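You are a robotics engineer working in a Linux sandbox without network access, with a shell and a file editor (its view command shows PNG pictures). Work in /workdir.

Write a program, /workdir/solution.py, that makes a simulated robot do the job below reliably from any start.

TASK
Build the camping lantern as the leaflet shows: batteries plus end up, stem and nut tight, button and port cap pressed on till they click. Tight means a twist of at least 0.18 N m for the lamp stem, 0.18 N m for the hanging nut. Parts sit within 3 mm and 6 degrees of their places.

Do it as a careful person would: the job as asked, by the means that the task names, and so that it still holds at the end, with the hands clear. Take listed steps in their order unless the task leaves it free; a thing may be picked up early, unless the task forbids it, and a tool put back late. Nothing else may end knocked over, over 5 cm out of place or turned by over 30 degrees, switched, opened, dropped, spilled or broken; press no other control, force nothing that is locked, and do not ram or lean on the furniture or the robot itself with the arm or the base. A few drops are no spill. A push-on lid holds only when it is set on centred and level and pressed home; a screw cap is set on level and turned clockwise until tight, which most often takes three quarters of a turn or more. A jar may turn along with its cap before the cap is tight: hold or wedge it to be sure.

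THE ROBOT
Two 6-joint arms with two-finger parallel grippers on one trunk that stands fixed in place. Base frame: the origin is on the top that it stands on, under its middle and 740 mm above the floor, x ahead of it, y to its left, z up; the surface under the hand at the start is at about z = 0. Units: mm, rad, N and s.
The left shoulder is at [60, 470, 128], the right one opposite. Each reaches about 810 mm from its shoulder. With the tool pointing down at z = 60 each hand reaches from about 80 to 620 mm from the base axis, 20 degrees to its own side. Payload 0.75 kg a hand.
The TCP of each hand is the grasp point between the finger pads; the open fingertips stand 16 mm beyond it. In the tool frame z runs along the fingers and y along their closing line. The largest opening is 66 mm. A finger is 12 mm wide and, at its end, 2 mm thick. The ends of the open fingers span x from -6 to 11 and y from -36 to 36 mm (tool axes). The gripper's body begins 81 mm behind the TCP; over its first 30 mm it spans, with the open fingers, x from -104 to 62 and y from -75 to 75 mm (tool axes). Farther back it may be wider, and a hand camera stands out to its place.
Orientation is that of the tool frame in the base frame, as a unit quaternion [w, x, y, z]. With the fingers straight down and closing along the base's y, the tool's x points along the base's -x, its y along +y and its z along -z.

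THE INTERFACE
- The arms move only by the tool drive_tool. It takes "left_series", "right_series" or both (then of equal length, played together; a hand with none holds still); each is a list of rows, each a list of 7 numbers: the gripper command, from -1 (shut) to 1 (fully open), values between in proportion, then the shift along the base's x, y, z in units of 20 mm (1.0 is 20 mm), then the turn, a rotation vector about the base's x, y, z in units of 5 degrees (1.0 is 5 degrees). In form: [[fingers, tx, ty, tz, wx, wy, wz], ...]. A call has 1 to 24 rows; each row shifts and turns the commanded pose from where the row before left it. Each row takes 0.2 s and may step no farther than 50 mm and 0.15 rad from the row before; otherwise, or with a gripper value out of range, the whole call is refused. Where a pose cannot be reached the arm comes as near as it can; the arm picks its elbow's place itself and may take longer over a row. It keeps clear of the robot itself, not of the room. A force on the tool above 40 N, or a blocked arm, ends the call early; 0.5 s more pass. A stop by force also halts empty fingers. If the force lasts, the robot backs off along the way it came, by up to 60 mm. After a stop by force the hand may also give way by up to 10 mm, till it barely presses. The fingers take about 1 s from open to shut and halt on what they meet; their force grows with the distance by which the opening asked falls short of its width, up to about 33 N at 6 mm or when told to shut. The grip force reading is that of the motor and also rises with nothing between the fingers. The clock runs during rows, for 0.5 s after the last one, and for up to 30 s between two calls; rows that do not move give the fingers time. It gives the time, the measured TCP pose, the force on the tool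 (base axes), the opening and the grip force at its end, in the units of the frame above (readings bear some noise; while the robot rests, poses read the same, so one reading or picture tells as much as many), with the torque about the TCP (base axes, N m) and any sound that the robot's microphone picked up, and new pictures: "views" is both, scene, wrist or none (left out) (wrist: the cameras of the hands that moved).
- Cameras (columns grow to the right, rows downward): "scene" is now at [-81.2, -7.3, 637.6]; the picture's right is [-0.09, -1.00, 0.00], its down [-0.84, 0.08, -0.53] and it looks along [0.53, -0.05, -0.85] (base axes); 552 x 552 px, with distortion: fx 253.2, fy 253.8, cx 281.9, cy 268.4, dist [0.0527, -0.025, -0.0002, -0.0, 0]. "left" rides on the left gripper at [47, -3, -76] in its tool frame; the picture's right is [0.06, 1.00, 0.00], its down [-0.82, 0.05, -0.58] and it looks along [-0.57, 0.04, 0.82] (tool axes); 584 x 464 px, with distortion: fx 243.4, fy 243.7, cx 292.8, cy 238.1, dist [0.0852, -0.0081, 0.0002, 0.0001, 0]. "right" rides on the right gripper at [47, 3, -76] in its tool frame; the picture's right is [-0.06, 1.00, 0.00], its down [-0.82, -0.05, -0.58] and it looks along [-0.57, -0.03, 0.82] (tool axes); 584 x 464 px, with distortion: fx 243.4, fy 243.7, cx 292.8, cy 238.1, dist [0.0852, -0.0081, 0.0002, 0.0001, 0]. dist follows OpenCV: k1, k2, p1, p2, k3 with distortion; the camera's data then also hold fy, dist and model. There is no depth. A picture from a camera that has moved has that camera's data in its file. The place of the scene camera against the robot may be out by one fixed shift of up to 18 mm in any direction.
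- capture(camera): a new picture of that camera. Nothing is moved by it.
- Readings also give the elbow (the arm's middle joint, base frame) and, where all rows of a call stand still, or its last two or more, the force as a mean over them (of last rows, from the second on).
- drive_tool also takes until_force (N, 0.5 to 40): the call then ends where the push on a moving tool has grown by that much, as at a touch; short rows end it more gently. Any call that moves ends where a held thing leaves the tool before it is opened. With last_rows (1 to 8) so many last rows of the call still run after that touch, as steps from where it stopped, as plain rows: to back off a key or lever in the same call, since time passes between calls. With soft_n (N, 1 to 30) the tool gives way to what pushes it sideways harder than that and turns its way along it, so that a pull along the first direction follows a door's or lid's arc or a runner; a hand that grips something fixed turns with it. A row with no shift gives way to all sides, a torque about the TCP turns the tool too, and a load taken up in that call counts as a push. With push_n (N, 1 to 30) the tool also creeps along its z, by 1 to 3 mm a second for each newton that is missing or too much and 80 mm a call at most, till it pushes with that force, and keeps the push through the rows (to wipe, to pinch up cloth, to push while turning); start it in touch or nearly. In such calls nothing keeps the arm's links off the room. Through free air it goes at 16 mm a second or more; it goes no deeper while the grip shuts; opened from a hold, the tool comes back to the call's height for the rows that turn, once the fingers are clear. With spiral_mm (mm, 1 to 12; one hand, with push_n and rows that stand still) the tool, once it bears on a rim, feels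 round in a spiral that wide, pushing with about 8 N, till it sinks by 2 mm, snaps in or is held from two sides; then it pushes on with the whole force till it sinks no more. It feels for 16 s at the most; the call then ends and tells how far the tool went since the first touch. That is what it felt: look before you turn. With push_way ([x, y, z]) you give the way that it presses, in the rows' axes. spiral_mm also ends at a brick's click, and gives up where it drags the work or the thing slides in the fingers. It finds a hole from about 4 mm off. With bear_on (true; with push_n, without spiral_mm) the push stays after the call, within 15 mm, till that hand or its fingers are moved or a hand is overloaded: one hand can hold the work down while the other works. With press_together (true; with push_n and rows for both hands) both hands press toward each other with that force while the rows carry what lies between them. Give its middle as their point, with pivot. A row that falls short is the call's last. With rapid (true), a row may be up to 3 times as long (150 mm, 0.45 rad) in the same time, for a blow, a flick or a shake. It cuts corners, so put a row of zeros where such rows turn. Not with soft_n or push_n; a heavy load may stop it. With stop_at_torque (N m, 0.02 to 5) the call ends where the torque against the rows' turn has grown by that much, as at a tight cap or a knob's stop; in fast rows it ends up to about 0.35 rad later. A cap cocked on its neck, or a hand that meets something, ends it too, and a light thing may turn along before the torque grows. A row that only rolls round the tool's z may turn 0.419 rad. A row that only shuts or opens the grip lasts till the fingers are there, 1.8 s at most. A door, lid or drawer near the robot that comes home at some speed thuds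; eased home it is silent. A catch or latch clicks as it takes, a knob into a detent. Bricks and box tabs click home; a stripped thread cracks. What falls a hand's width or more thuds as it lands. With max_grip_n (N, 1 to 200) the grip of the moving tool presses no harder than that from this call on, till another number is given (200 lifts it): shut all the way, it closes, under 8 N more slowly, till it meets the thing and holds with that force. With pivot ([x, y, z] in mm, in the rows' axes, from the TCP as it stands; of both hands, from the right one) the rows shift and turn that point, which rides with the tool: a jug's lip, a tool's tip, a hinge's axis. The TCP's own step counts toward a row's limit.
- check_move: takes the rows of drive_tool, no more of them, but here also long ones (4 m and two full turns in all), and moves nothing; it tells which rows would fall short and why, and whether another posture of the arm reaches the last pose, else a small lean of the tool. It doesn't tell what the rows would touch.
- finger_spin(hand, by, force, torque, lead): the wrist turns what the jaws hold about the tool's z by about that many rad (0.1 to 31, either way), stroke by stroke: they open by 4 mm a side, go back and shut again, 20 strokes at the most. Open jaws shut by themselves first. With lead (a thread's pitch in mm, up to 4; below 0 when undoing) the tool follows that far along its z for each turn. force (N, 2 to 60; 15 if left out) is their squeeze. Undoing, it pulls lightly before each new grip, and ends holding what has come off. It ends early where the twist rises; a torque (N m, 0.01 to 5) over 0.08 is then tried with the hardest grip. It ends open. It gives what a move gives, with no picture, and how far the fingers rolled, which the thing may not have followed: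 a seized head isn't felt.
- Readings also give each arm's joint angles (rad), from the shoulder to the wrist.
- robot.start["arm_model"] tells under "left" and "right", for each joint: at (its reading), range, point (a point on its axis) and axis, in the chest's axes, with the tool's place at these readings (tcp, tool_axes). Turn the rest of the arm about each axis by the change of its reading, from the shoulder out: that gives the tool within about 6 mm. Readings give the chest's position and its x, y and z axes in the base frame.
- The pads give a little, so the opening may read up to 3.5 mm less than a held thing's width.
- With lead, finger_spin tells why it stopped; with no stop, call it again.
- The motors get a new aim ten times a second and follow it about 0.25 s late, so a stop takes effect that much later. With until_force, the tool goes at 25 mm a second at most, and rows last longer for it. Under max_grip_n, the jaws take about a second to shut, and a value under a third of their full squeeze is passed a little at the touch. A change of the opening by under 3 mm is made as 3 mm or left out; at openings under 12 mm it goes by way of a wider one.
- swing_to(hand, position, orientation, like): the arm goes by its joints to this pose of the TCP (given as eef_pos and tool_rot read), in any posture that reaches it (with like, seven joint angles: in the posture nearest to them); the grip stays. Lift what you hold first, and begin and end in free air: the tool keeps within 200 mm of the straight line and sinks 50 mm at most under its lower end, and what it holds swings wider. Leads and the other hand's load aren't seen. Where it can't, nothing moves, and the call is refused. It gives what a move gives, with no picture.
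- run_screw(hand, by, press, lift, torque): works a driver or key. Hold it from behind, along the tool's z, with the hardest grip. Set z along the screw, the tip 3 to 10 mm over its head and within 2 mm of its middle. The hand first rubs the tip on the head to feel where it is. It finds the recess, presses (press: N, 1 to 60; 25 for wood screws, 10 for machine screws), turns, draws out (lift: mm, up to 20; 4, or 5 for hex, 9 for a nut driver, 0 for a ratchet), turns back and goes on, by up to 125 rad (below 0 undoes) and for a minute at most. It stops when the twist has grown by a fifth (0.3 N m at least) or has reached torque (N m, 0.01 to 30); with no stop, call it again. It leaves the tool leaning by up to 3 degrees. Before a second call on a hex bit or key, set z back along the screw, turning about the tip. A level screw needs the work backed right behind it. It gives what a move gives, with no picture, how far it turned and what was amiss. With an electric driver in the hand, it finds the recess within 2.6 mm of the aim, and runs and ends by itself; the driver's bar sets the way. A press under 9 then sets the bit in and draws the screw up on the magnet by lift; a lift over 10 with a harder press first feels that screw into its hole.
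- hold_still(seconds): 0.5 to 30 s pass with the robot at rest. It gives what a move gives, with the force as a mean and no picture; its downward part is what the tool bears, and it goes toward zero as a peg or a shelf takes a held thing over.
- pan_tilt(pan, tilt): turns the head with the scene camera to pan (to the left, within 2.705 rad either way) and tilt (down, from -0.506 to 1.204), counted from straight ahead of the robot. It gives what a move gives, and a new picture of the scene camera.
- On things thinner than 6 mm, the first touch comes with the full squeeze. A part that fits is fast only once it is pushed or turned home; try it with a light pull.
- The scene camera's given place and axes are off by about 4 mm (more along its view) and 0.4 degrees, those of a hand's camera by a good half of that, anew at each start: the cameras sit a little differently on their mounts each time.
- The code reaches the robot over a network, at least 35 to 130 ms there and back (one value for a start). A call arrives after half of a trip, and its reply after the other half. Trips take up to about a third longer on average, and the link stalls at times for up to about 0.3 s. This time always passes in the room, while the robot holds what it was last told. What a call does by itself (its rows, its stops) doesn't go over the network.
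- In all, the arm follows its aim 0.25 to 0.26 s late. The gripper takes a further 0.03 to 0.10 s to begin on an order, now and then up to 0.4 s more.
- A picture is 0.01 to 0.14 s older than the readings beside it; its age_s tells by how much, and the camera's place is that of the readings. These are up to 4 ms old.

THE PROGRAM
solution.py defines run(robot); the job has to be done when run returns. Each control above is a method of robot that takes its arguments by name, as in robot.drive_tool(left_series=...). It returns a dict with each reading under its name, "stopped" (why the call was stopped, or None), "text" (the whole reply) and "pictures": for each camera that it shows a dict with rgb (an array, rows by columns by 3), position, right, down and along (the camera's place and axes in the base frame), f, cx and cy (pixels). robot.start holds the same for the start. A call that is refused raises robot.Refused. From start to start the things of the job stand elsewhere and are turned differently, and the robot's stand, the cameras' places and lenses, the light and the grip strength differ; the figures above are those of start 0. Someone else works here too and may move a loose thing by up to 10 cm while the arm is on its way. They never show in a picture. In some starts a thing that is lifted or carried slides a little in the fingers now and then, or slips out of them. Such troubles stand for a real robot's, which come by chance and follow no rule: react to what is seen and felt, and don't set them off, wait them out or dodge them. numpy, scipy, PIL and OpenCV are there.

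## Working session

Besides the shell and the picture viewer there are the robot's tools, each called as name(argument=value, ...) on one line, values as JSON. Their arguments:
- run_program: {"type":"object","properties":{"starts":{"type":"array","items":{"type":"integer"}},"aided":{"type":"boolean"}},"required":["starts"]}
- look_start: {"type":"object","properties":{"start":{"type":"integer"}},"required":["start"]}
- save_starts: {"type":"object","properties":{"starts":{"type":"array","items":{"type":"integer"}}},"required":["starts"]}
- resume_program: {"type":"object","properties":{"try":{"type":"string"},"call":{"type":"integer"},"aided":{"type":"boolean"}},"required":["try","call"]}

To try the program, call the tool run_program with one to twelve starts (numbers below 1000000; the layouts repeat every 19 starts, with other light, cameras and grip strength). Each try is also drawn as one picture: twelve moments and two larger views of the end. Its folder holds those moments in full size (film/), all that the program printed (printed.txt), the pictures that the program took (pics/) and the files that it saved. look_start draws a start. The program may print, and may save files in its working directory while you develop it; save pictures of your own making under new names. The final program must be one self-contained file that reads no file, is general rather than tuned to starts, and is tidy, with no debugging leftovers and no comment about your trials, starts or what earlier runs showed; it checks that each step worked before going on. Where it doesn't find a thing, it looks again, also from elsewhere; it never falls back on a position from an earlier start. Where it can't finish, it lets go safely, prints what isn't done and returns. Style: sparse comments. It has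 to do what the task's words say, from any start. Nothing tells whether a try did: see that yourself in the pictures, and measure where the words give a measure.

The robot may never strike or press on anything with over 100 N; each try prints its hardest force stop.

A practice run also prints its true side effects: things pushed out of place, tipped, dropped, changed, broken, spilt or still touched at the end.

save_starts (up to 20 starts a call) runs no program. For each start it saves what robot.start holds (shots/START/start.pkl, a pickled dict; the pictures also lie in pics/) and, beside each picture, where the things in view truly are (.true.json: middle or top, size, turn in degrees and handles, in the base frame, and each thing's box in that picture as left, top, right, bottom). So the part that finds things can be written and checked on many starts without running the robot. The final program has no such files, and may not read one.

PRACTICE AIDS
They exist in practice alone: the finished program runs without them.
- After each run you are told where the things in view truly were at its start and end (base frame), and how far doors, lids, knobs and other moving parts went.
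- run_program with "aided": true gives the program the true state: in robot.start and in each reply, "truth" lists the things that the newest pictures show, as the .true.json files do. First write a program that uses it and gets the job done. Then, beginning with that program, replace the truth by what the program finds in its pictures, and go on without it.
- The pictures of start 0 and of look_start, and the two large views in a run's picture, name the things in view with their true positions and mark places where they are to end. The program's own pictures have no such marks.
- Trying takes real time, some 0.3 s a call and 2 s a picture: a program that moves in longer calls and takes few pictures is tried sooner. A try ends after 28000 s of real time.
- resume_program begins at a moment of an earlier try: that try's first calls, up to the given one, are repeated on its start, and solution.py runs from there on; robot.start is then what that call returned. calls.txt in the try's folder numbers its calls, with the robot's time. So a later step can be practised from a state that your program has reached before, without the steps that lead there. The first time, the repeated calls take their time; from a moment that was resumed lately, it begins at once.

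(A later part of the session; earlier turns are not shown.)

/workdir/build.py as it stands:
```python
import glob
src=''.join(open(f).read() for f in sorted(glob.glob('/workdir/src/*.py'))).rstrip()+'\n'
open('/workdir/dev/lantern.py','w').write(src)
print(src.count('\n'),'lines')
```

```bash
cd /workdir; python build.py; cp dev/lantern.py keep/lantern_052.py; cp -r src keep/src_052; cat src/a_geom.py src/b_shapes.py src/c_vision.py
```

```text
2225 lines
"""Builds the camping lantern with two arms, guided by the scene and hand cameras.

One Kalman filter holds the errors of the arms and cameras and the pose of every part; each picture
refines it by fitting the parts' outlines. Lengths are in mm, angles in rad.
"""
import contextlib
import copy
import itertools

import cv2
import numpy as np
from numpy.linalg import inv, norm
from scipy.spatial import ConvexHull, cKDTree
from scipy.spatial.transform import Rotation

X, Y, Z = np.eye(3)
PI = np.pi
DEG = PI / 180


class Trouble(Exception):
    """A step cannot be done as things stand."""


class NoWay(Trouble):
    """An arm finds no free way to a pose."""


# ---------------------------------------------------------------- geometry

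def rot(w):
    return cv2.Rodrigues(np.asarray(w, float))[0]


def rotvec(R):
    return Rotation.from_matrix(R).as_rotvec()


def frame(p=(0, 0, 0), R=np.eye(3)):
    T = np.eye(4)
    T[:3, :3], T[:3, 3] = R, p
    return T


def upright(x, y, z=0, yaw=0):
    return frame((x, y, z), rot(Z * yaw))


def shifted(T, d):
    return frame(T[:3, 3] + d, T[:3, :3])


def nudge(d):
    return frame(d[:3], rot(d[3:]))


def carry(T, points):
    return np.asarray(points, float) @ T[:3, :3].T + T[:3, 3]


def adjoint(T):
    R = T[:3, :3]
    return np.block([[R, np.cross(T[:3, 3], R.T).T], [np.zeros((3, 3)), R]])


def unit(v):
    return v / (norm(v, axis=-1, keepdims=True) + 1e-9)


def bearing(v):
    return np.arctan2(v[1], v[0])


def level(angle):
    return np.stack([np.cos(angle), np.sin(angle), 0 * angle], -1)


def wrap(angle):
    return (angle + PI) % (2 * PI) - PI


def lean(T):
    return np.arccos(np.clip(T[2, 2], -1, 1))


def heading(azimuth, pitch=0):
    """Tool axes: fingers down, camera looking towards azimuth, fingers swung that way by pitch."""
    return rot(Z * azimuth) @ rot(-Y * pitch) @ np.diag([-1.0, 1, -1])


# ---------------------------------------------------------------- kinematics

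FLANGE = np.array([[0, 0, 1.0], [0, 1, 0], [-1, 0, 0]])
UPPER_ARM, CRANK, FOREARM, HAND = 305.94, 0.1974, 300, 200
JOINT_MIN = np.array([-3.0, -1.75, 0.46, -2.6, 0.2, -2.95])
JOINT_MAX = np.array([3.0, 1.18, 2.8, 2.6, 2.1, 2.95])


def forward(shoulder, q):
    """The tool frame, and the axis and a point of each joint."""
    waist = rot(Z * q[0])
    elbow = shoulder + waist @ rot(Y * (q[1] + CRANK)) @ Z * UPPER_ARM
    fore = waist @ rot(Y * (q[1] + q[2] - PI / 2))
    wrist = elbow + fore[:, 0] * FOREARM
    bent = fore @ rot(X * q[3]) @ rot(Y * q[4])
    tool = frame(wrist + HAND * bent[:, 0], bent @ rot(X * q[5]) @ FLANGE)
    axes = np.array([Z, waist[:, 1], waist[:, 1], fore[:, 0], bent[:, 1], bent[:, 0]])
    return tool, axes, np.array([shoulder, shoulder, elbow, wrist, wrist, wrist])


def inverse(shoulder, T, strict=True):
    """Joint angles for a tool frame; if strict, None outside the comfortable range."""
    w = T[:3, 3] - HAND * T[:3, 2] - shoulder
    d = norm(w)
    rise = np.arccos(np.clip((UPPER_ARM ** 2 + d * d - FOREARM ** 2) / (2 * UPPER_ARM * d), -1, 1))
    bend = np.arccos(np.clip((UPPER_ARM ** 2 + FOREARM ** 2 - d * d) / (2 * UPPER_ARM * FOREARM), -1, 1))
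    q = [bearing(w), np.arccos(w[2] / d) - rise - CRANK, PI - bend + CRANK]
    L = (rot(Z * q[0]) @ rot(Y * (q[1] + q[2] - PI / 2))).T @ T[:3, :3] @ FLANGE.T
    q = np.array(q + [np.arctan2(L[1, 0], -L[2, 0]), np.arccos(np.clip(L[0, 0], -1, 1)),
                      np.arctan2(L[0, 1], L[0, 2])])
    return None if strict and ((q < JOINT_MIN) | (q > JOINT_MAX)).any() else q


# ---------------------------------------------------------------- shapes

def circle(r, z, x=0, y=0, n=None):
    """Points and tangents of a level circle; with a negative radius it runs clockwise."""
    n = n or max(48, int(2 * PI * abs(r)))
    a = np.arange(n) * 2 * PI / n
    return level(a) * r + (x, y, z), level(a + PI / 2)


def segment(a, b):
    a, b = np.array(a, float), np.array(b, float)
    f = np.arange(1.5, norm(b - a) - 1)[:, None]
    return a + f * unit(b - a), unit(b - a) + 0 * f


def corners(box):
    return np.array(list(itertools.product(*np.reshape(box, (3, 2)))), float)


def box_edges(box):
    return [segment(a, b) for a, b in itertools.combinations(corners(box), 2) if (a != b).sum() == 1]


def turned(*profile, x=0, y=0):
    """The cones (x, y, r0, z0, r1, z1) of a solid of revolution given by points (r, z)."""
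    return [(x, y, *a, *b) for a, b in zip(profile, profile[1:]) if b[1] > a[1]]


def grid(xs, ys, zs):
    return np.stack(np.meshgrid(xs, ys, zs, indexing='ij'), -1).reshape(-1, 3).astype(float)


def box_gap(points, boxes):
    points = points[:, None]
    return norm(np.maximum(boxes[..., 0] - points, points - boxes[..., 1]).clip(0), axis=2).min(initial=60)


def box_cloud(boxes):
    return np.vstack([grid(*[np.linspace(a, b, int(2 + (b - a) / 15)) for a, b in box]) for box in boxes])


class Shape:
    """Solids, the sharp edges that a camera sees on them, and points of known colour."""

    def __init__(self, cones=(), boxes=(), edges=(), skin=(), belly=(), plain=False):
        self.cones = np.array(cones, float).reshape(-1, 6)
        self.boxes = np.array(boxes, float).reshape(-1, 3, 2)
        self.edge, self.tangent = map(np.vstack, zip(*edges))
        self.skin = dict(skin)
        self.belly = belly  # radius, height and half-axis of the outer and inner bulge of a glass
        self.plain = plain  # nothing shows within the silhouette
        cloud = [circle(np.interp(z, (z0, z1), (r0, r1)), z, x, y, int(4 + max(r0, r1) / 2))[0]
                 for x, y, r0, z0, r1, z1 in self.cones for z in np.linspace(z0, z1, int(2 + (z1 - z0) / 15))]
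        self.cloud = np.vstack(cloud + [box_cloud([box]) for box in self.boxes])
        self.middle = (self.cloud.min(0) + self.cloud.max(0)) / 2
        self.span = norm(self.cloud - self.middle, axis=1).max()
        self.radius, self.height = self.cones[:, [2, 4]].max(initial=0), self.cloud[:, 2].max()

    def outline(self, eye, step):
        """Points and tangents of the edges and of the silhouette, about step apart."""
        keep = np.diff(np.arange(len(self.edge) + 1) // max(step, 1)) > 0
        points, tangents = [self.edge[keep]], [self.tangent[keep]]
        for x, y, r0, z0, r1, z1 in self.cones:
            slope, d = (r1 - r0) / (z1 - z0), eye - (x, y, z0)
            c = (r0 + slope * d[2]) / (norm(d[:2]) + 1e-6)
            n = int((z1 - z0) * norm(d[:2]) / norm(d) / step + 0.5)
            if abs(c) < 0.95 and n and not (self.belly and slope):
                for side in (1, -1):
                    out, h = level(bearing(d) + side * np.arccos(c)), (np.arange(n)[:, None] + 0.5) / n * (z1 - z0)
                    points.append((x, y, z0) + out * (r0 + slope * h) + Z * h)
                    tangents.append(side * unit(out * slope + Z) + 0 * h)
        for r, z, half in self.belly[int(norm(eye) > 400):]:
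            d = (eye - Z * z) / (r, r, half)
            across = unit(np.cross(d, Z + 1e-3 * X))
            axes = np.array([across, np.cross(unit(d), across), unit(d)]) * (r, r, half)
            p, t = circle(np.sqrt(max(1 - 1 / (d @ d), 0)), 1 / norm(d), n=int(2 * PI * r / step))
            keep = abs(p @ axes[:, 2]) < 0.6 * half
            points.append(p[keep] @ axes + Z * z)
            tangents.append(unit(t[keep] @ axes))
        points, tangents = np.vstack(points), np.vstack(tangents)
        keep = ~self.hides(points + 40 * unit(points - eye), eye, -0.15) if self.plain else slice(None)
        return points[keep], tangents[keep]

    def hides(self, points, eye, margin):
        """Which points the solids, grown by margin, hide from the eye."""
        hidden = np.zeros(len(points), bool)
        p, d = points[:, None], (eye - points)[:, None] + 1e-6
        if len(self.boxes):
            a, b = (self.boxes[..., 0] - margin - p) / d, (self.boxes[..., 1] + margin - p) / d
            hidden |= (np.minimum(a, b).max(2).clip(0) < np.maximum(a, b).min(2).clip(max=1)).any(1)
        if len(self.cones):
            x, y, r0, z0, r1, z1 = self.cones.T
            a, b = (z0 - margin - p[..., 2]) / d[..., 2], (z1 + margin - p[..., 2]) / d[..., 2]
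            first, last = np.minimum(a, b).clip(0), np.maximum(a, b).clip(max=1)
            slope = (r1 - r0) / (z1 - z0)
            u, v, r, dr = p[..., 0] - x, p[..., 1] - y, r0 + margin + slope * (p[..., 2] - z0), slope * d[..., 2]
            A = d[..., 0] ** 2 + d[..., 1] ** 2 - dr ** 2
            B = u * d[..., 0] + v * d[..., 1] - r * dr
            s = np.array([first, last, np.clip(-B / A, first, last)])
            hidden |= ((first < last) & ((A * s * s + 2 * B * s + u * u + v * v - r * r).min(0) < 0)).any(1)
        return hidden


def hoops(*circles):
    return np.vstack([circle(r, z, n=16)[0] for r, z in circles])


def knob(r, h, colour):
    return Shape(turned((r, 0), (r, h - 1.8), (r - 1.8, h)), edges=[circle(r, 0), circle(r, h - 1.8), circle(r - 1.8, h)],
                 skin={colour: hoops((r, 0.3 * h), (r, 0.6 * h), (0.5 * r, h), (0.7 * r, 0))}, plain=True)


DECK = 40
WELLS = 29 * level(np.arange(4) * PI / 2)[:, :2]
ROD_HOLES = 54.2 * level(np.arange(4) * PI / 2 + PI / 4)[:, :2]
PINS = {'button': (-17.9, -84.85), 'cap': (19.65, -84.8)}
SOCKETS = [(-56 - 42.7 * i, 0) for i in range(4)]
RACK_BOARD = (-204.5, 25, -25, 25, 0, 8)
LEAFLET = (0, 2, -211, 211, 0, 300)


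def base_shape():
    rim, tangent = circle(63.8, DECK)
    free = (abs(rim[:, 0]) > 38) | (rim[:, 1] > 0)
    console = [(-37, -53), (-37, -103), (37, -103), (37, -53)]
    edges = [(rim[free], tangent[free]), (rim[free] - Z * (DECK - 0.5), tangent[free])]
    edges += [segment((*a, z), (*b, z)) for a, b in zip(console, console[1:]) for z in (0.5, DECK)]
    edges += [segment((*a, 0.5), (*a, DECK)) for a in console[1:3]]
    edges += [circle(13.4, DECK, *w) for w in WELLS] + [circle(3.3, DECK, *h) for h in ROD_HOLES]
    top = np.vstack([hoops((46, DECK), (60, DECK), (63.8, 20)), grid((-30, -8, 8, 30), (-66, -76, -97), [DECK])])
    return Shape(turned((63.8, 0.5), (63.8, DECK)) + turned((4, DECK), (4, 100)), [(-37, 37, -103, -50, 0.5, DECK)],
                 edges, {'green': top})


def rack_shape(filled=()):
    """The rack, with the stem and rods that stand at the filled places."""
    cones = [(x, y, 10, 8, 10, 35) for x, y in SOCKETS] + [(x, y, 3, 35, 3, 168) for x, y in filled if x]
    skin = {'brown': grid(np.linspace(-198, 18, 12), (-17, 17), [8]), 'wood': grid((-228, -216, 40), (-15, 0, 15), [0])}
    if (0, 0) in filled:
        cones += turned((12.5, 8), (12.5, 88), (3, 88), (3, 144))
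        skin['white'] = hoops((12.5, 20), (12.5, 45), (12.5, 70))
    return Shape(cones, [RACK_BOARD], box_edges(RACK_BOARD) + [circle(10, 35, *s) for s in SOCKETS], skin)


def joined(parts):
    """One shape made of these shapes at these places; only the first may have boxes."""
    colours = dict.fromkeys(colour for shape, _ in parts for colour in shape.skin)
    return Shape(np.vstack([shape.cones + (x, y, 0, z, 0, z) for shape, (x, y, z) in parts]), parts[0][0].boxes,
                 [(shape.edge + place, shape.tangent) for shape, place in parts],
                 {c: np.vstack([shape.skin[c] + place for shape, place in parts if c in shape.skin]) for c in colours})


SHAPES = {
    'leaflet': Shape(boxes=[LEAFLET], edges=[segment((0, y, 0), (0, y, 150)) for y in (-211, 211)]
                     + [segment((0, -211, 0), (0, 211, 0))],
                     skin={'grey': grid([0], np.linspace(-200, 200, 20), [10]),
                           'wood': grid([0], (-240, -225, 225, 240), np.linspace(5, 45, 5))}),
    'base': base_shape(),
    'hood': Shape(turned((64, 0), (64, 14), (22, 26), (22, 40)),
                  edges=[circle(64, 0), circle(64, 14), circle(22, 40), circle(4.5, 40)],
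                  skin={'green': hoops((64, 7), (58, 16), (40, 21), (12, 40))}),
    'cover': Shape(turned((47.9, 0), (47.9, 27), (24.8, 27), (24.8, 45)),
                   edges=[circle(47.9, 0), circle(47.9, 27), circle(24.8, 45), circle(4.4, 45)],
                   skin={'green': hoops((48, 12), (40, 27), (15, 45))}),
    'reflector': Shape(turned((24, 0), (24, 6), (44.8, 6), (44.8, 9.2), (14.6, 9.2), (14.6, 23.4)),
                       edges=[circle(24, 0), circle(44.8, 9.2), circle(14.6, 23.4), circle(3.4, 23.4)],
                       skin={'grey': hoops((39, 9.2), (28, 9.2))}),
    'rack': rack_shape(),
    'stem': Shape(turned((12.5, 0), (12.5, 79.6), (2.8, 79.6), (2.8, 136)), edges=[circle(12.5, 79.6), circle(2.8, 136)],
                  skin={'white': hoops((12.5, 30), (12.5, 50), (12.5, 70), (8, 79.6))}),
    'rod': Shape(turned((1.8, 0), (2.9, 1.2), (2.9, 158.8), (1.8, 160)), edges=[circle(2.9, 1.2), circle(2.9, 158.8)]),
    'diffuser': Shape(turned((18, 0), (18, 73.5)), edges=[circle(18, 0), circle(18, 73.5), circle(14, 73.5)],
                      skin={'white': hoops((18, 20), (18, 45), (18, 65), (16, 73.5))}),
    'battery': Shape(turned((13, 0), (13, 48)), edges=[circle(13, 0), circle(13, 48)],
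                     skin={'blue': hoops((13, 16), (13, 28), (13, 38.8)), 'grey': hoops((8, 48), (13, 9.2))}),
    'seal': Shape(turned((30.2, 0), (30.2, 7.6)), edges=[circle(30.2, 0), circle(30.2, 7.6), circle(25.5, 7.6)],
                  skin={'red': hoops((27.8, 7.6), (30.2, 4))}),
    'button': knob(12, 17.6, 'yellow'),
    'nut': Shape(turned((9.2, 0), (9.2, 5.7), (16.4, 5.7), (16.4, 18.4), (12, 18.4), (12, 21.3)),
                 edges=[circle(9.2, 0), circle(16.4, 5.7), circle(16.4, 18.4), circle(12, 21.3)],
                 skin={'black': hoops((16.4, 9), (16.4, 15), (13, 5.7), (14, 18.4)), 'yellow': hoops((9.2, 2), (6.5, 0))}),
    'cap': knob(8.9, 15.4, 'black'),
    'globe': Shape(turned((28, 0), (28, 14), (39, 29), (44.5, 50), (39, 71), (28, 86), (28, 100)),
                   edges=[circle(28.1, 100), circle(-25, 100)], belly=[(43.7, 50, 41), (40.6, 50, 39)],
                   skin={'pale': hoops((36, 50), (30, 40), (30, 60))}),
}


# ---------------------------------------------------------------- pictures

def ramp(value, zero, one):
    return np.clip((value - zero) / (one - zero), 0, 1)


class View:
    """A picture with the camera that took it. Colours are judged against the wood of the table."""

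    def __init__(self, picture, camera):
        self.camera, self.signed = camera, False
        self.f = np.array([picture['f'], picture.get('fy', picture['f'])])
        self.centre = np.array([picture['cx'], picture['cy']])
        self.dist = np.array(picture.get('dist', np.zeros(5)), float)
        self.rgb = cv2.GaussianBlur(picture['rgb'].astype(np.float32), (0, 0), 0.6)
        self.range = np.zeros(self.rgb.shape[:2], np.float32)  # how far the sight is free
        self.range[3:-3, 3:-3] = np.inf
        light = np.log(self.rgb + 8)
        warmth, tint = light[..., 0] - light[..., 2], light[..., 0] - light[..., 1]
        wood = (abs(warmth - 0.55) < 0.2) & (abs(tint - 0.22) < 0.1) & (self.rgb[..., 0] > 80)
        if wood.mean() > 0.04:
            camera.wood = np.median(self.rgb[wood], 0)
        r, g, b = cv2.split(self.rgb * (WOOD / camera.wood).astype(np.float32))
        self.feature = cv2.merge([(r + g + b) / 3, 1.3 * (r - g), 1.3 * ((r + g) / 2 - b)])
        self.slope = [cv2.Sobel(self.feature, -1, 1 - i, i) / 8 for i in (0, 1)]
        blue, green = np.log((b + 8) / (r + 8)), np.log((g + 8) / (r + 8))
        bright = np.maximum(np.maximum(r, g), b)
        lit = ramp(bright, 25, 45)
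        plain = lit * ramp(green, 0.2, 0.1) * ramp(blue, 0.35, 0.2)
        self.colour = {
            'green': lit * ramp(green, 0.1, 0.3) * ramp(green - blue, 0.1, 0.3),
            'blue': lit * ramp(blue, 0.2, 0.5) * ramp(blue - green, 0.05, 0.2),
            'red': lit * ramp(green, -0.4, -0.6),
            'yellow': ramp(bright, 50, 80) * ramp(green - blue, 0.7, 1.0),
            'brown': lit * ramp(blue, -0.72, -0.88) * ramp(green, -0.75, -0.6),
            'wood': lit * ramp(abs(blue + 0.58), 0.25, 0.15) * ramp(abs(green + 0.22), 0.15, 0.08),
            'black': ramp(bright, 100, 60) * ramp(green, 0.3, 0.15),
            'grey': plain * ramp(blue, -0.35, -0.2),
            'white': plain * ramp(blue, -0.48, -0.36) * ramp(bright, 70, 110)}
        wood = self.colour['wood'] * ramp(blue, -0.42, -0.52) + 1e-4
        usual = cv2.blur(wood * blue.clip(-0.75, -0.5), (121, 121)) / cv2.blur(wood, (121, 121))
        self.colour['pale'] = plain * ramp(blue - usual, 0.04, 0.12) * ramp(blue, -0.1, -0.25)
        self.haze = np.log((np.minimum(np.minimum(r, g), b) + 20) / (bright + 20))

    def glassy(self):
        """The same view, in which edges are those of the haze that glass lays over what is behind it."""
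        view = copy.copy(self)
        view.feature, view.signed = cv2.merge([300 * self.haze] * 3), True
        view.slope = [cv2.Sobel(view.feature, -1, 1 - i, i) / 8 for i in (0, 1)]
        return view

    def pixels(self, local):
        p = local[..., :2] / np.maximum(local[..., 2:], 1)
        rr = np.minimum((p * p).sum(-1, keepdims=True), 3)
        k1, k2, p1, p2, k3 = self.dist
        p = p * (1 + rr * (k1 + rr * (k2 + rr * k3))) + 2 * p[..., :1] * p[..., 1:] * (p1, p2) \
            + (rr + 2 * p * p) * (p2, p1)
        return p * self.f + self.centre

    def project(self, points):
        return self.pixels(carry(inv(self.camera.pose()), points))

    def on_plane(self, uv, z):
        """Where the rays through these pixels reach height z; nan if they don't."""
        K = np.array([[self.f[0], 0, self.centre[0]], [0, self.f[1], self.centre[1]], [0, 0, 1]])
        p = cv2.undistortPoints(np.array(uv, float).reshape(-1, 1, 2), K, self.dist)[:, 0]
        T = self.camera.pose()
        d = np.c_[p, np.ones(len(p))] @ T[:3, :3].T
        s = (z - T[2, 3]) / d[:, 2:]
        return T[:3, 3] + d * np.where(s > 0, s, np.nan)

    def sample(self, image, uv):
        uv = np.atleast_2d(uv).astype(np.float32)
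        uv = uv if uv.ndim == 3 else uv[None]
        return cv2.remap(image, uv[..., 0], uv[..., 1], cv2.INTER_LINEAR, borderMode=cv2.BORDER_CONSTANT)

    def shows(self, points):
        local = carry(inv(self.camera.pose()), points)
        u, v = self.pixels(local).round().astype(int).clip(0, np.array(self.range.shape[::-1]) - 1).T
        return (local[:, 2] > 15) & (norm(local[:, :2], axis=1) < 1.6 * local[:, 2]) & (local[:, 2] < self.range[v, u])

    def cover(self, points, grow):
        """Rule out what lies in or behind the hull of these points."""
        local = carry(inv(self.camera.pose()), points)
        if len(ahead := local[local[:, 2] > 5]) > 2:
            hull = cv2.convexHull(self.pixels(ahead).clip(-3000, 3000).round().astype(np.int32))
            limit, depth = np.full_like(self.range, np.inf), local[:, 2].min() - 15
            cv2.fillConvexPoly(limit, hull, depth)
            self.range = np.minimum(self.range, cv2.polylines(limit, [hull], True, depth, 2 * grow + 1))

    def trace(self, points, tangents):
        """Pixels and pixel normals of a curve."""
        uv = self.project(points)
        d = unit(self.project(points + 0.1 * tangents) - uv)
        return uv, d[..., ::-1] * (1, -1)

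    def motion(self, points, normals):
        """How far each point's pixel moves along its normal for a twist of the points."""
        T = self.camera.pose()
        local = carry(inv(T), points)
        uv = self.pixels(local)
        d = np.array([((self.pixels(local + 0.01 * a) - uv) * normals).sum(1) for a in T[:3, :3]]).T / 0.01
        return np.c_[d, np.cross(points, d)]

    def contrast(self, step):
        return step[..., 0] if self.signed else norm(step, axis=2)

    def edges(self, uv, normals, reach, from_dark=False):
        """The best edge within reach along each normal, and a weight for it."""
        offsets = np.arange(-reach - 1.5, reach + 1.6, 0.5)
        line = uv[:, None] + normals[:, None] * offsets[:, None]
        along = normals[:, None, ::-1] * (1.2, -1.2)
        f = sum(self.sample(self.feature, line + k * along) for k in (-1, 0, 1)) / 3
        step = (f[:, 4:] - f[:, :-4]) / 2
        g = step[..., 0] * (f[:, :-4, 0] < 80) if from_dark else self.contrast(step)
        mid, offsets = g[:, 1:-1].clip(0), offsets[3:-3]
        merit = (mid >= g[:, :-2]) * (mid > g[:, 2:]) * mid / (mid + 15) * np.exp(-0.8 * (offsets / reach) ** 2)
        i, j = np.arange(len(uv)), merit.argmax(1)
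        a, b, c = g[i, j], g[i, j + 1], g[i, j + 2]
        found = offsets[j] + 0.25 * np.clip((a - c) / np.minimum(a - 2 * b + c, -1e-6), -1, 1)
        return uv + normals * found[:, None], (merit.max(1) > 0) * b * b / (b * b + 36)

    def sharpness(self, uv, normals):
        """For each column of pixels, how well the picture's edges run across these normals."""
        nu, nv = normals[..., :1], normals[..., 1:]
        gu, gv = (self.sample(s, uv) for s in self.slope)
        across, along = gu * nu + gv * nv, gu * nv - gv * nu
        sharp = np.maximum(self.contrast(across) - abs(self.contrast(along)), 0)
        return (sharp / (sharp + 5)).mean(0)

    def rod_end(self, tops, foot):
        """For each of these places, how well it shows the grey end of a rod that rises from foot, and the sides below."""
        axes, (rim, tangents) = unit(tops - foot), circle(2.95, -1.2, n=16)
        side = 2.95 * unit(np.cross(axes, tops - self.camera.at))
        sides = np.array([tops + sign * side - depth * axes for sign in (-1, 1) for depth in range(3, 36, 4)])
        grey = self.sample(self.colour['grey'], self.project(tops + hoops((2.3, -0.5), (1, 0))[:, None])).mean(0)
        return self.sharpness(*self.trace(tops + rim[:, None], tangents[:, None])) + grey / 2, self.sharpness(*self.trace(sides, axes))

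    def match(self, uv, normals, skin, reach, stride, by_colour=0.5, spring=0):
        """The shift of an outline and its coloured points that suits the picture best, and its score."""
        best = np.zeros(2)
        uv, normals = uv[::1 + len(uv) // 120], normals[::1 + len(uv) // 120]
        for extent, step in ((reach, stride), (stride, 0.5)):
            steps = np.arange(-(extent // step), extent // step + 1) * step
            shifts = best + grid(steps, steps, [0])[:, :2]
            score = self.sharpness(uv[:, None] + shifts, normals[:, None])
            if skin:
                colours = np.vstack([self.sample(self.colour[name], p[:, None] + shifts) for name, p in skin.items()])
                score += (colours.mean(0) - score) * min(len(colours) / 30, by_colour)
            score -= spring * (norm(shifts, axis=1) / reach) ** 2
            best = shifts[score.argmax()]
        return best, score.max()


WOOD = np.array([165.0, 131, 88])
```

```bash
cd /workdir; cat src/f_job.py src/g_skills.py
```

```text
# ---------------------------------------------------------------- looking

KINDS = ['leaflet', 'base', 'hood', 'cover', 'rack', 'stem', *['rod'] * 4, 'reflector', 'diffuser', *['battery'] * 4, 'seal',
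         'nut', 'button', 'cap', 'globe']
TOPPLING = ['button', 'cap', 'battery', 'stem', 'diffuser', 'globe', 'rod', 'nut']
SLIDE = np.array([0.5, 0.1, 1, 0.005, 0.02, 0.01])


class Lookout:
    """The robot with its cameras, and what it knows of the table."""

    def __init__(self, robot):
        self.robot, self.world, self.pan = robot, World(), None
        self.clicks, self.failures, self.chance = 0, 0, np.random.default_rng(0)
        self.arms = [Arm(self, name) for name in ('left', 'right')]
        self.scene = Camera(self.world.state, None, camera_frame(robot.start['pictures']['scene']),
                            np.array([10, 10, 10, 0.5 * DEG, 0.5 * DEG, 0.5 * DEG]))
        self.things = [self.world.add(kind) for kind in KINDS]
        self.base, self.rack = self.one('base'), self.one('rack')
        for thing, place in zip(self.every('stem') + self.every('rod'), [(0, 0)] + SOCKETS):
            thing.put(self.rack, upright(*place, RACK_BOARD[5]), np.zeros(6))
            thing.found = True
        self.one('nut').tumbled = True

    def every(self, kind):
        return [t for t in self.things if t.kind == kind]

    def one(self, kind):
        return self.every(kind)[0]

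    def other(self, arm):
        return self.arms[arm is self.arms[0]]

    def backdrop(self):
        """Points on the leaflet's stand and on the wall behind it."""
        leaflet = self.one('leaflet')
        T = upright(*leaflet.at, bearing(leaflet.pose()[:3, 0])) if leaflet.known else upright(480, 0)
        stand = grid(range(0, 181, 20), (-170, 170), range(5, 246, 20))
        wall = grid([215], range(-800, 800, 30), range(0, 450, 30))
        return carry(T, np.vstack([stand[stand[:, 2] < 10 + 1.4 * stand[:, 0]], wall]))

    def call(self, name, **arguments):
        try:
            reply = getattr(self.robot, name)(**arguments)
        except self.robot.Refused as refusal:
            raise Trouble(f'{name} was refused: {refusal}') from None
        self.clicks += 'snap' in str(reply.get('heard'))
        if 'left_eef_pos' in reply:
            for arm in self.arms:
                arm.read(reply)
        for arm in self.arms:
            if arm.load and arm.width < 0.5 * arm.held_width:
                arm.held_width, arm.lag = 0, np.zeros(6)
                raise Trouble(f'the {arm.load.kind} slipped in the fingers')
        return reply

    def picture(self, arm=None):
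        """A new view from an arm's camera or from the scene camera."""
        name = arm.name if arm else 'scene'
        view = View(self.call('capture', camera=name)['pictures'][name], arm.camera if arm else self.scene)
        for a in self.arms:
            a.mask(view)
        if not arm:
            for points in FIXTURES:
                view.cover(points, 3)
        return view

    def turn_head(self, pan):
        if pan != self.pan:
            T = camera_frame(self.call('pan_tilt', pan=pan, tilt=1.05)['pictures']['scene'])
            self.scene.local, self.scene.pivot, self.pan = T, frame(T[:3, 3]), pan
            self.world.state.loosen(self.scene.index, np.array([2, 2, 2, 0.2 * DEG, 0.2 * DEG, 0.2 * DEG]))

    def park(self, arm):
        if apart(arm.pose(), arm.home)[0] > 40:
            arm.travel(arm.home)

    def look(self, arm=None, first=None):
        """Take a picture and follow every thing in it. Returns the view and, by thing, whether it was seen."""
        view, seen = self.picture(arm), {}
        if arm and arm.load:
            self.world.state.loosen(arm.load.index, SLIDE * (1 + 2 * (arm.load.kind == 'seal')))
            if arm.load.kind == 'rod' and not arm.load.lies:
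                self.world.slide(view, arm.load)
        for thing in sorted(self.things, key=lambda t: (t.kind == 'globe', t is not first)):
            unsure = thing.fitted and thing.kind in ('globe', 'rod')
            if thing.known and not unsure and (not arm or norm(thing.middle - arm.camera.at) < 420):
                seen[thing] = self.world.fit(view, thing)
        return view, seen

    def find_rack(self, view, near, within):
        """The rack is told from the rods and stem that it still holds."""
        held = [t for t in self.things if t.parent is self.rack]
        self.rack.shape = rack_shape([tuple(t.local[:2, 3]) for t in held])
        found = self.world.search(view, self.rack, [standing('rack')], near, within)
        self.rack.shape = SHAPES['rack']
        for thing in held:
            tilt = 0.015 * (thing.kind == 'rod')
            thing.put(self.rack, thing.local, np.array([1.5, 1.5, 0, tilt, tilt, 0]))
        return found

    def find_lantern(self, view, near, within):
        """The base is told together with what has been built on it."""
        built = [(t.shape, t.relative()[:3, 3]) for t in self.things if t.fitted and t.kind not in ('globe', 'rod', 'battery')]
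        self.base.shape = joined([(SHAPES['base'], np.zeros(3))] + built)
        found = self.world.search(view, self.base, [standing('base')], near, within)
        self.base.shape = SHAPES['base']
        return found

    def find(self, view, thing, within=np.inf):
        near, within = (self.base.middle, 95) if thing.floor and within > 200 else (thing.middle, within)
        if thing is self.rack:
            return self.find_rack(view, near, within)
        if thing is self.base:
            return self.find_lantern(view, near, within)
        if thing.kind == 'rod':
            if view.camera is not self.scene:
                thing.found = bool(thing.parent and self.world.fit(view, thing)) or self.world.search_rod(view, thing)
            return thing.found
        may_lie = thing.kind in TOPPLING and (thing.tumbled or thing.lies)
        groups = [standing(thing.kind)] + [lying(thing.kind)] * may_lie
        found = self.world.search(view, thing, [[shifted(T, Z * thing.floor) for T in rests] for rests in groups], near, within)
        thing.tumbled |= may_lie
        return found

    def follow(self, arm, thing):
        """Make sure that the hand camera sees the thing where it is thought to be."""
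        self.world.state.loosen((thing.parent or thing).index, 2 * JOSTLE * (1, 1, 0, 0, 0, 0.3))
        view, seen = self.look(arm, thing)
        if not seen.get(thing):
            lost = thing.parent if thing.parent and not seen.get(thing.parent) else thing
            was, lost.found = lost.at, False
            if not self.find(view, lost, 170) or norm(lost.at - was) > 12 or lost.tumbled:
                raise Trouble(f'the {thing.kind} is not where it was')

    def glance(self):
        """Check the loose things with the scene camera, and look for those that have gone."""
        for thing in self.things:
            self.world.state.loosen(thing.index, 0.5 * JOSTLE * (not thing.parent))
        view, seen = self.look()
        for thing in self.things:
            if not thing.found:
                self.find(view, thing)
            elif not thing.parent and seen.get(thing) is False:
                thing.found = False
                self.find(view, thing, 140)
                thing.found = True

    def survey(self):
        """Clear the arms away and look over the table, turning the head for whatever is missing."""
        for arm in sorted(self.arms, key=lambda arm: -arm.at[2]) * 2:
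            with contextlib.suppress(NoWay):
                self.park(arm)
        for pan in (0, 0.45, -0.45):
            self.turn_head(pan)
            self.glance()
            if all(thing.found or thing.kind == 'rod' for thing in self.things):
                break

    def wake(self):
        for arm in self.arms:
            arm.fit_fingers(View(self.robot.start['pictures'][arm.name], arm.camera))
            arm.drive(arm.sweep(arm.q, arm.raised(arm.q, 270)))


# ---------------------------------------------------------------- handling

GRIPS = {  # height on the thing when it stands and when it lies, width there, squeeze
    'base': (62, 0, 8, 200), 'button': (14, 12, 25, 25), 'cap': (14, 11, 18, 10), 'battery': (43, 41, 26, 200),
    'cover': (38, 0, 50, 200), 'stem': (60, 55, 25, 200), 'seal': (12.5, 0, 4.5, 200), 'diffuser': (62, 58, 36, 15),
    'globe': (96, 96, 56, 20), 'rod': (147, 145, 6, 200), 'reflector': (19.5, 0, 29, 200), 'hood': (36, 0, 44, 200),
    'nut': (14, 16, 33, 200)}
ASIDE = {'stem': (1.8, 0, 0), 'nut': (1.8, 0, 0), 'seal': (3, 27.8, 0)}
LENGTHS = {'battery': 50, 'button': 18, 'cap': 16, 'nut': 46}  # of what can be gripped by its ends


def grip_point(thing):
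    return Z * (LENGTHS[thing.kind] / 2 if thing.endwise else GRIPS[thing.kind][int(thing.lies)])


def grip_width(thing):
    return LENGTHS[thing.kind] if thing.endwise else GRIPS[thing.kind][2]


def grip(kind, point, azimuth, pitch):
    """The tool pose that holds a thing with this point on its axis; the seal is held by its wall."""
    return tool_at(np.maximum(point, (-np.inf, -np.inf, 10)) + heading(azimuth) @ ASIDE.get(kind, (0, 0, 0)), azimuth, pitch)


def hold(thing, T, azimuth, pitch):
    """The tool pose that takes a thing at T; beside a pedestal, with the edge of the fingers."""
    G = grip(thing.kind, carry(T, grip_point(thing)), azimuth, pitch)
    return G if pitch >= 0 or thing.lies else shifted(G, 4.5 * level(azimuth) * max(level(azimuth) @ off_body(G), 0))


class Handler(Lookout):
    """Taking things up and setting them down."""

    def effort(self, arm, T, rise, width, cloud):
        """How awkward it is to come down to a tool pose from rise above it. After failures, chance has a say."""
        path = [arm.joints(shifted(T, Z * h)) for h in np.linspace(0, rise, int(rise / 25) + 2)]
        gap = all(q is not None for q in path) and min(arm.clearance(q, cloud, width) for q in path)
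        if gap <= 2:
            return np.inf
        elbow, wrist = np.min(path, 0)[[2, 4]]
        return 20 / min(gap, 25) + 0.3 / min(wrist, 0.8) + 0.5 / (elbow - 0.35) + abs(path[0][5]) / 2.6 \
            + arm.crowding(T, max(rise - 36, 0)) + self.failures * self.chance.uniform(0, 0.7)

    def azimuths(self, arm, point):
        return self.base.yaw + (round((arm.outward(point) - self.base.yaw) / (15 * DEG)) + np.arange(-11, 12)) * 15 * DEG

    def taking(self, arm, thing, azimuth, pitch, cloud, T):
        """The effort to grip the thing at T."""
        return self.effort(arm, hold(thing, T, azimuth, pitch), self.overhead(thing) + 50, grip_width(thing) + 16, cloud)

    def overhead(self, thing):
        """How far above their grip the fingers are clear of the thing."""
        top = GRIPS[thing.kind][2] / 2 if thing.lies else thing.shape.height - grip_point(thing)[2]
        return top + 10

    def make_way(self, arm, point):
        if norm((self.other(arm).at - point)[:2]) < 250:
            self.park(self.other(arm))

    def pick(self, arm, thing, azimuth, pitch):
        clear, yaw = self.overhead(thing), thing.yaw

        def above(rise):
            return shifted(hold(thing, thing.pose(), azimuth + (thing.yaw - yaw) * thing.lies, pitch), Z * rise)
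        self.make_way(arm, thing.at)
        arm.opening = grip_width(thing) + 16
        away = 25 * off_body(above(0))
        back = shifted(above(clear + 50), away - 70 * np.sin(max(pitch, 0)) * level(azimuth))
        arm.travel(back if self.effort(arm, back, 0, 66, arm.obstacles()) < 8 else above(clear + 50))
        self.follow(arm, thing)
        arm.line(above(clear + 14))
        self.follow(arm, thing)
        arm.settle(above(clear + 3), within=2)
        arm.line(above(4), rest=3)
        self.look(arm, thing)
        arm.settle(above(0), within=0.7)
        thing.rest = np.eye(4) if thing.parent else shifted(thing.pose(), -Z * thing.floor)
        thing.source = thing.parent, thing.relative()
        self.close(arm, thing)
        if thing is not self.base:
            arm.shift(Z * 60 + 0.6 * away * (not thing.source[0]))
            self.look(arm, thing)

    def close(self, arm, thing):
        width = grip_width(thing)
        arm.set_jaws(0, GRIPS[thing.kind][3])
        if not max(width - 6, 1) < arm.width < width + 3:
            arm.set_jaws(width + 16)
            raise Trouble(f'the {thing.kind} is not in the grip')
        if thing.lies:  # the jaws turn it square
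            turn, point = wrap(4 * (bearing(arm.pose()[:3, 1]) - thing.yaw)) / 4, grip_point(thing)
            thing.local = thing.local @ frame(point, rot(thing.local[2, :3] * turn)) @ frame(-point)
        thing.pass_to(arm, np.array([0.3, 2, 0.3, 0.01, 0.01, 0.01]), PAD)
        thing.pin(grip_point(thing), arm, Y, -ASIDE.get(thing.kind, (0, 0))[1], 0.3)
        arm.load, arm.held_width, thing.fitted, thing.floor = thing, arm.width, False, 0

    def holding(self, arm, foot, azimuth):
        """The tool pose that stands the held thing upright with its foot at the given point."""
        T = inv(arm.load.relative())
        return upright(*foot, azimuth + PI / 2 - bearing(T[:3, 1])) @ T

    def release(self, arm, by=11):
        """Slacken the grip before opening it, so that the thing gets no kick."""
        thing, arm.load = arm.load, None
        if thing.held:
            thing.put(None, thing.pose(), np.zeros(6))
        arm.set_jaws(0, 1)
        arm.set_jaws(grip_width(thing) + (6 if thing.kind == 'seal' else by), 1)
        arm.drive([], max_grip_n=200)
        thing.endwise = False

    def hindering(self, thing, margin, *poses):
        """What lies within margin of the thing at or between these poses; None stands for the robot itself."""
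        sides = ConvexHull(np.vstack([carry(T, thing.shape.cloud)[:, :2] for T in poses])).equations
        clouds = {t: carry(t.pose(), t.shape.cloud) for t in self.things if t.known and thing not in (t, t.parent)}
        return [t for t, cloud in {None: np.vstack(FIXTURES), **clouds}.items()
                if ((cloud[:, :2] @ sides[:, :2].T + sides[:, 2]).max(1) < margin).any()]

    def drag(self, arm, T):
        """Slide the held base, which is too heavy to lift, to the pose T."""
        try:
            for _ in range(3):
                arm.line(shifted(T, Z) @ inv(self.base.relative()), step=8)
        finally:
            arm.relax()
            self.release(arm, 24)
            self.base.put(None, upright(*self.base.at[:2], 0, self.base.yaw), 4 * JOSTLE)
            arm.shift(Z * 80)
            self.park(arm)
            self.base.found = False

    def set_down(self, arm, T):
        """Put the held thing down in the pose T."""
        thing = arm.load
        self.make_way(arm, T[:3, 3])
        arm.travel(shifted(T, Z * 60) @ inv(thing.relative()))
        self.look(arm, thing)
        arm.feed(shifted(T, Z * (35 if thing.kind == 'rod' else 12)) @ inv(thing.relative()), thing.relative()[:3, 3], 20)
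        arm.feed(shifted(T, Z * -8) @ inv(thing.relative()), thing.relative()[:3, 3], 3, give=4)
        self.release(arm, 16)
        thing.put(None, T, 4 * JOSTLE * (1, 1, 1, 1, 1, thing.lies), thing.middle)
        arm.shift(Z * (self.overhead(thing) + 30))

    def lay_aside(self, arm):
        """Put the held thing back into the rack, or down on the nearest free place."""
        thing, cloud = arm.load, arm.obstacles(alone=True)
        if thing.source[0] is self.rack:
            self.set_down(arm, self.rack.pose() @ thing.source[1])
            return thing.put(*thing.source, JOSTLE)
        for T in self.places(thing, range(0, 360, 30)):
            if not self.hindering(thing, 20, T) and self.effort(arm, T @ inv(thing.relative()), 60, 66, cloud) < 8:
                return self.set_down(arm, T)
        raise Trouble(f'no room for the {thing.kind}')

    def grips(self, arm, thing, cloud):
        """The cost, azimuth and pitch of each way in which an arm can take a thing up."""
        square = thing.yaw + thing.endwise * PI / 2
        azimuths = square + np.radians([0, -20, 20, 180, 160, 200]) if thing.lies else self.azimuths(arm, thing.at)
        for azimuth, pitch in itertools.product(azimuths, np.arange(-40, 61, 10) * DEG):
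            if (cost := self.taking(arm, thing, azimuth, pitch, cloud, thing.pose())) < np.inf:
                yield cost + 2 * abs(pitch) + 10 * thing.lies * abs(np.sin(azimuth - square)), azimuth, pitch

    def move(self, thing, goals):
        """Bring the thing to the first of these poses that an arm can reach. False if there is no way."""
        clouds = {arm: arm.obstacles([thing], alone=True) for arm in self.arms}
        for thing.endwise in (False, thing.lies and thing.kind in LENGTHS):
            if grips := [(arm, *way) for arm in self.arms for way in self.grips(arm, thing, clouds[arm])]:
                break
        for T in itertools.islice(goals, 40 * bool(grips)):
            turn = rotvec(T[:3, :3] @ thing.pose()[:3, :3].T)[2]
            pull = unit(T[:3, 3] - thing.at) * (thing is self.base)  # best borne by a pad, not by friction
            costs = [cost + self.taking(arm, thing, azimuth + turn, pitch, clouds[arm], T) + abs(level(azimuth) @ pull)
                     for arm, cost, azimuth, pitch in grips]
            if min(costs) < np.inf:
                arm, _, azimuth, pitch = grips[np.argmin(costs)]
                self.pick(arm, thing, azimuth, pitch)
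                (self.drag if thing is self.base else self.set_down)(arm, T)
                self.survey()
                return True
        thing.endwise = False
        return False

    def shoves(self, thing, distance):
        """The ways to push a thing into the open with the shut fingertips: an arm and its poses at start and end."""
        own, middle = carry(thing.pose(), thing.shape.cloud), thing.middle * (1, 1, 0)
        clouds = {arm: arm.obstacles([thing], alone=True) for arm in self.arms}
        around = cKDTree(clouds[self.arms[0]])

        def room(way):
            return np.minimum([around.query(own + way * d)[0].min() for d in np.linspace(0, distance, 6)], 30)
        ways = [way for way in level(np.arange(0, 360, 15) * DEG) if room(way).min() > min(room(way)[0] - 4, 10)]
        for way in sorted(ways, key=lambda way: norm(middle + way * distance - 300 * X) - room(way).sum()):
            rear = middle + way * ((own - middle) @ way).min() + Z * (thing.floor + 4)
            for pitch, arm in itertools.product(np.radians([0, 25, -15, -30, 50, -40]), self.arms):
                for R in (heading(azimuth, pitch) for azimuth in self.azimuths(arm, middle)):
                    start, end = (frame(rear + way * d - R @ (3, 0, 14), R) for d in (-12, distance - 5))
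                    if self.effort(arm, start, 50, 0, np.vstack([clouds[arm], own])) < np.inf \
                            and self.effort(arm, end, 50, 0, clouds[arm]) < np.inf:
                        yield arm, start, end

    def shove(self, thing, distance=45):
        """Push a thing away from what hems it in. False if there is no way."""
        was, (arm, start, end) = thing.middle, next(self.shoves(thing, distance), [None] * 3)
        if arm:
            self.make_way(arm, was)
            arm.opening = 20
            arm.travel(shifted(start, Z * 50))
            self.follow(arm, thing)
            arm.set_jaws(0)
            arm.feed(shifted(start, thing.middle - was), PAD, 12)
            arm.line(shifted(end, thing.middle - was), step=3)
            way, thing.tumbled = unit((end - start)[:3, 3]), thing.kind in TOPPLING
            thing.put(None, shifted(thing.pose(), way * (distance - 5)), 8 * JOSTLE)
            arm.shift(Z * 50 - 10 * way)
        return bool(arm)

    def clear_away(self, thing, distance, *poses):
        """Move a loose part to a free place at a distance from these poses."""
        if thing.tumbled:
            self.hunt(thing)
        distant = (T for T in self.places(thing) if min(apart(T, P)[0] for P in poses) > distance + thing.shape.radius)
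        return self.move(thing, (T for T in distant if not self.hindering(thing, 35, T)))

    def places(self, thing, turns=(0,), step=20):
        """Poses of the thing all over the middle of the table, the nearest first."""
        rest = thing.rest if thing.parent else shifted(thing.pose(), -Z * thing.floor)
        spots = sorted(grid(range(130, 460, step), range(-360, 361, step), [rest[2, 3]]), key=lambda p: norm(p - thing.at))
        return (frame(p, rot(Z * turn * DEG) @ rest[:3, :3]) for p in spots for turn in turns)

    def screened(self, arm, T, point, margin):
        """Whether a thing hides the point from the camera of the arm at T."""
        sight = [point, carry(T, arm.camera.relative()[:3, 3])]
        rays = [(t.shape, *carry(inv(t.pose()), sight)) for t in self.things if t.known and not t.held]
        return any(shape.hides(p[None], eye, margin)[0] for shape, p, eye in rays)

    def post(self, arm, point, work, across=None):
        """Put the idle hand, clear of the other's poses of work, where it sees the point square to a direction."""
        across = np.cross(Z, work[0][:3, 1]) if across is None else across
        worker, best, chosen = self.other(arm), np.inf, None
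        cloud = np.vstack([arm.obstacles()] + [worker.cloud(inverse(worker.shoulder, T, False)) for T in work]
                          + [carry(T @ worker.load.relative(), worker.load.shape.cloud) for T in work if worker.load])
        for distance, pitch, turn in itertools.product((170, 200, 240), range(70, 0, -10), range(-60, 61, 20)):
            R = heading(arm.outward(point) + turn * DEG, pitch * DEG)
            T = arm.facing(point, distance, R)
            q = arm.joints(T)
            cost = abs(turn) / 6 + abs(pitch - 45) + distance / 2 + 120 * (1 - abs(R[:, 1] @ across))
            if cost < best and q is not None and q[4] > 0.35 and T[2, 3] > 50 and arm.clearance(q, cloud, 66) > 25:
                if (cost := cost + 60 * self.screened(arm, T, point + 15 * Z, 3)) < best:
                    best, chosen = cost, T
        if chosen is None:
            return self.park(arm)
        arm.opening = 66
        arm.travel(chosen)

    def hover(self, point, distance, axis=np.zeros(3)):
        """A hand's view of the point, if possible a free one from above and square to the given axis."""
        best, chosen = np.inf, None
        for arm in self.arms:
            cloud = arm.obstacles(alone=True)
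            for azimuth, pitch in itertools.product(self.azimuths(arm, point), (10, 0, 25, 40, -20)):
                T = arm.facing(point, distance, heading(azimuth, pitch * DEG))
                cost = abs(pitch - 10) / 30 + 4 * abs(level(azimuth) @ axis)
                if cost < best and (cost := cost + self.effort(arm, T, 0, 66, cloud)) < best:
                    if (cost := cost + 5 * self.screened(arm, T, point + 10 * Z, 8)) < best:
                        best, chosen = cost, (arm, T)
        if chosen:
            arm, T = chosen
            arm.opening = 66
            with contextlib.suppress(NoWay):
                self.park(self.other(arm))
                arm.travel(T)
                return self.look(arm)[0]

    def examine(self, thing):
        """Look closely at how a thing rests, and turn it on its side if it is upside down. False if it isn't there."""
        for _ in range(3):
            thing.found = False
            view = self.hover(thing.middle, 125 + 1.3 * thing.shape.span, thing.pose()[:3, 2] * thing.lies)
            if not view or not self.find(view, thing, 60):
                return False
            wrong = self.world.wrong_way_round(view, thing)
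            if wrong and not thing.lies:
                self.lay_over(thing)
            elif wrong is not None:
                if wrong:
                    thing.swap_ends()
                thing.tumbled = False
                return True
        raise Trouble(f'the ends of the {thing.kind} cannot be told apart')

    def hunt(self, thing):
        """Search with the hands' cameras: where the thing was last seen, on the open base and all over the table."""
        thing.tumbled, last = True, thing.middle * (1, 1, 0)
        if thing.found and self.examine(thing):
            return
        spots = [last, *grid((120, 340, 560), (-450, -170, 170, 450), [0])]
        spots += [np.r_[self.base.middle[:2], DECK]] * (thing.kind in (*PINS, 'battery'))
        for spot in sorted(spots, key=lambda p: norm(p - last)):
            thing.floor = spot[2]
            view = self.hover(spot, 230 if thing.floor else 330)
            if view and self.find(view, thing) and self.examine(thing):
                return
        thing.floor = 0
        raise Trouble(f'the {thing.kind} is nowhere to be seen')

    def lay_over(self, thing, pitch=55 * DEG):
        ways = [(self.taking(arm, thing, azimuth, pitch, arm.obstacles([thing], alone=True), thing.pose()), arm, azimuth)
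                for arm in self.arms for azimuth in self.azimuths(arm, thing.at)]
        cost, arm, azimuth = min(ways, key=lambda way: way[0])
        if cost == np.inf:
            return self.move(thing, (T for T in self.places(thing, step=60) if not self.hindering(thing, 70, T)))
        thing.tumbled = False
        self.pick(arm, thing, azimuth, pitch)
        thing.tumbled = True
        thing.rest = frame(Z * thing.shape.radius, heading(azimuth, pitch - PI / 2) @ thing.relative()[:3, :3])
        self.lay_aside(arm)

    def calibrate(self, arm):
        """Look at the base from several sides, which shows the errors of the arm's joints."""
        self.survey()
        for turn, height in ((0, 200), (-70, 150), (70, 150)):
            azimuth = arm.outward(self.base.at) + turn * DEG
            for pitch in np.arange(0, 60, 10) * DEG:
                T = tool_at(self.base.at + Z * height - 40 * level(azimuth), azimuth, pitch)
                if self.effort(arm, T, 0, 66, arm.obstacles()) < 3:
                    arm.travel(T)
                    self.follow(arm, self.base)
                    break
```

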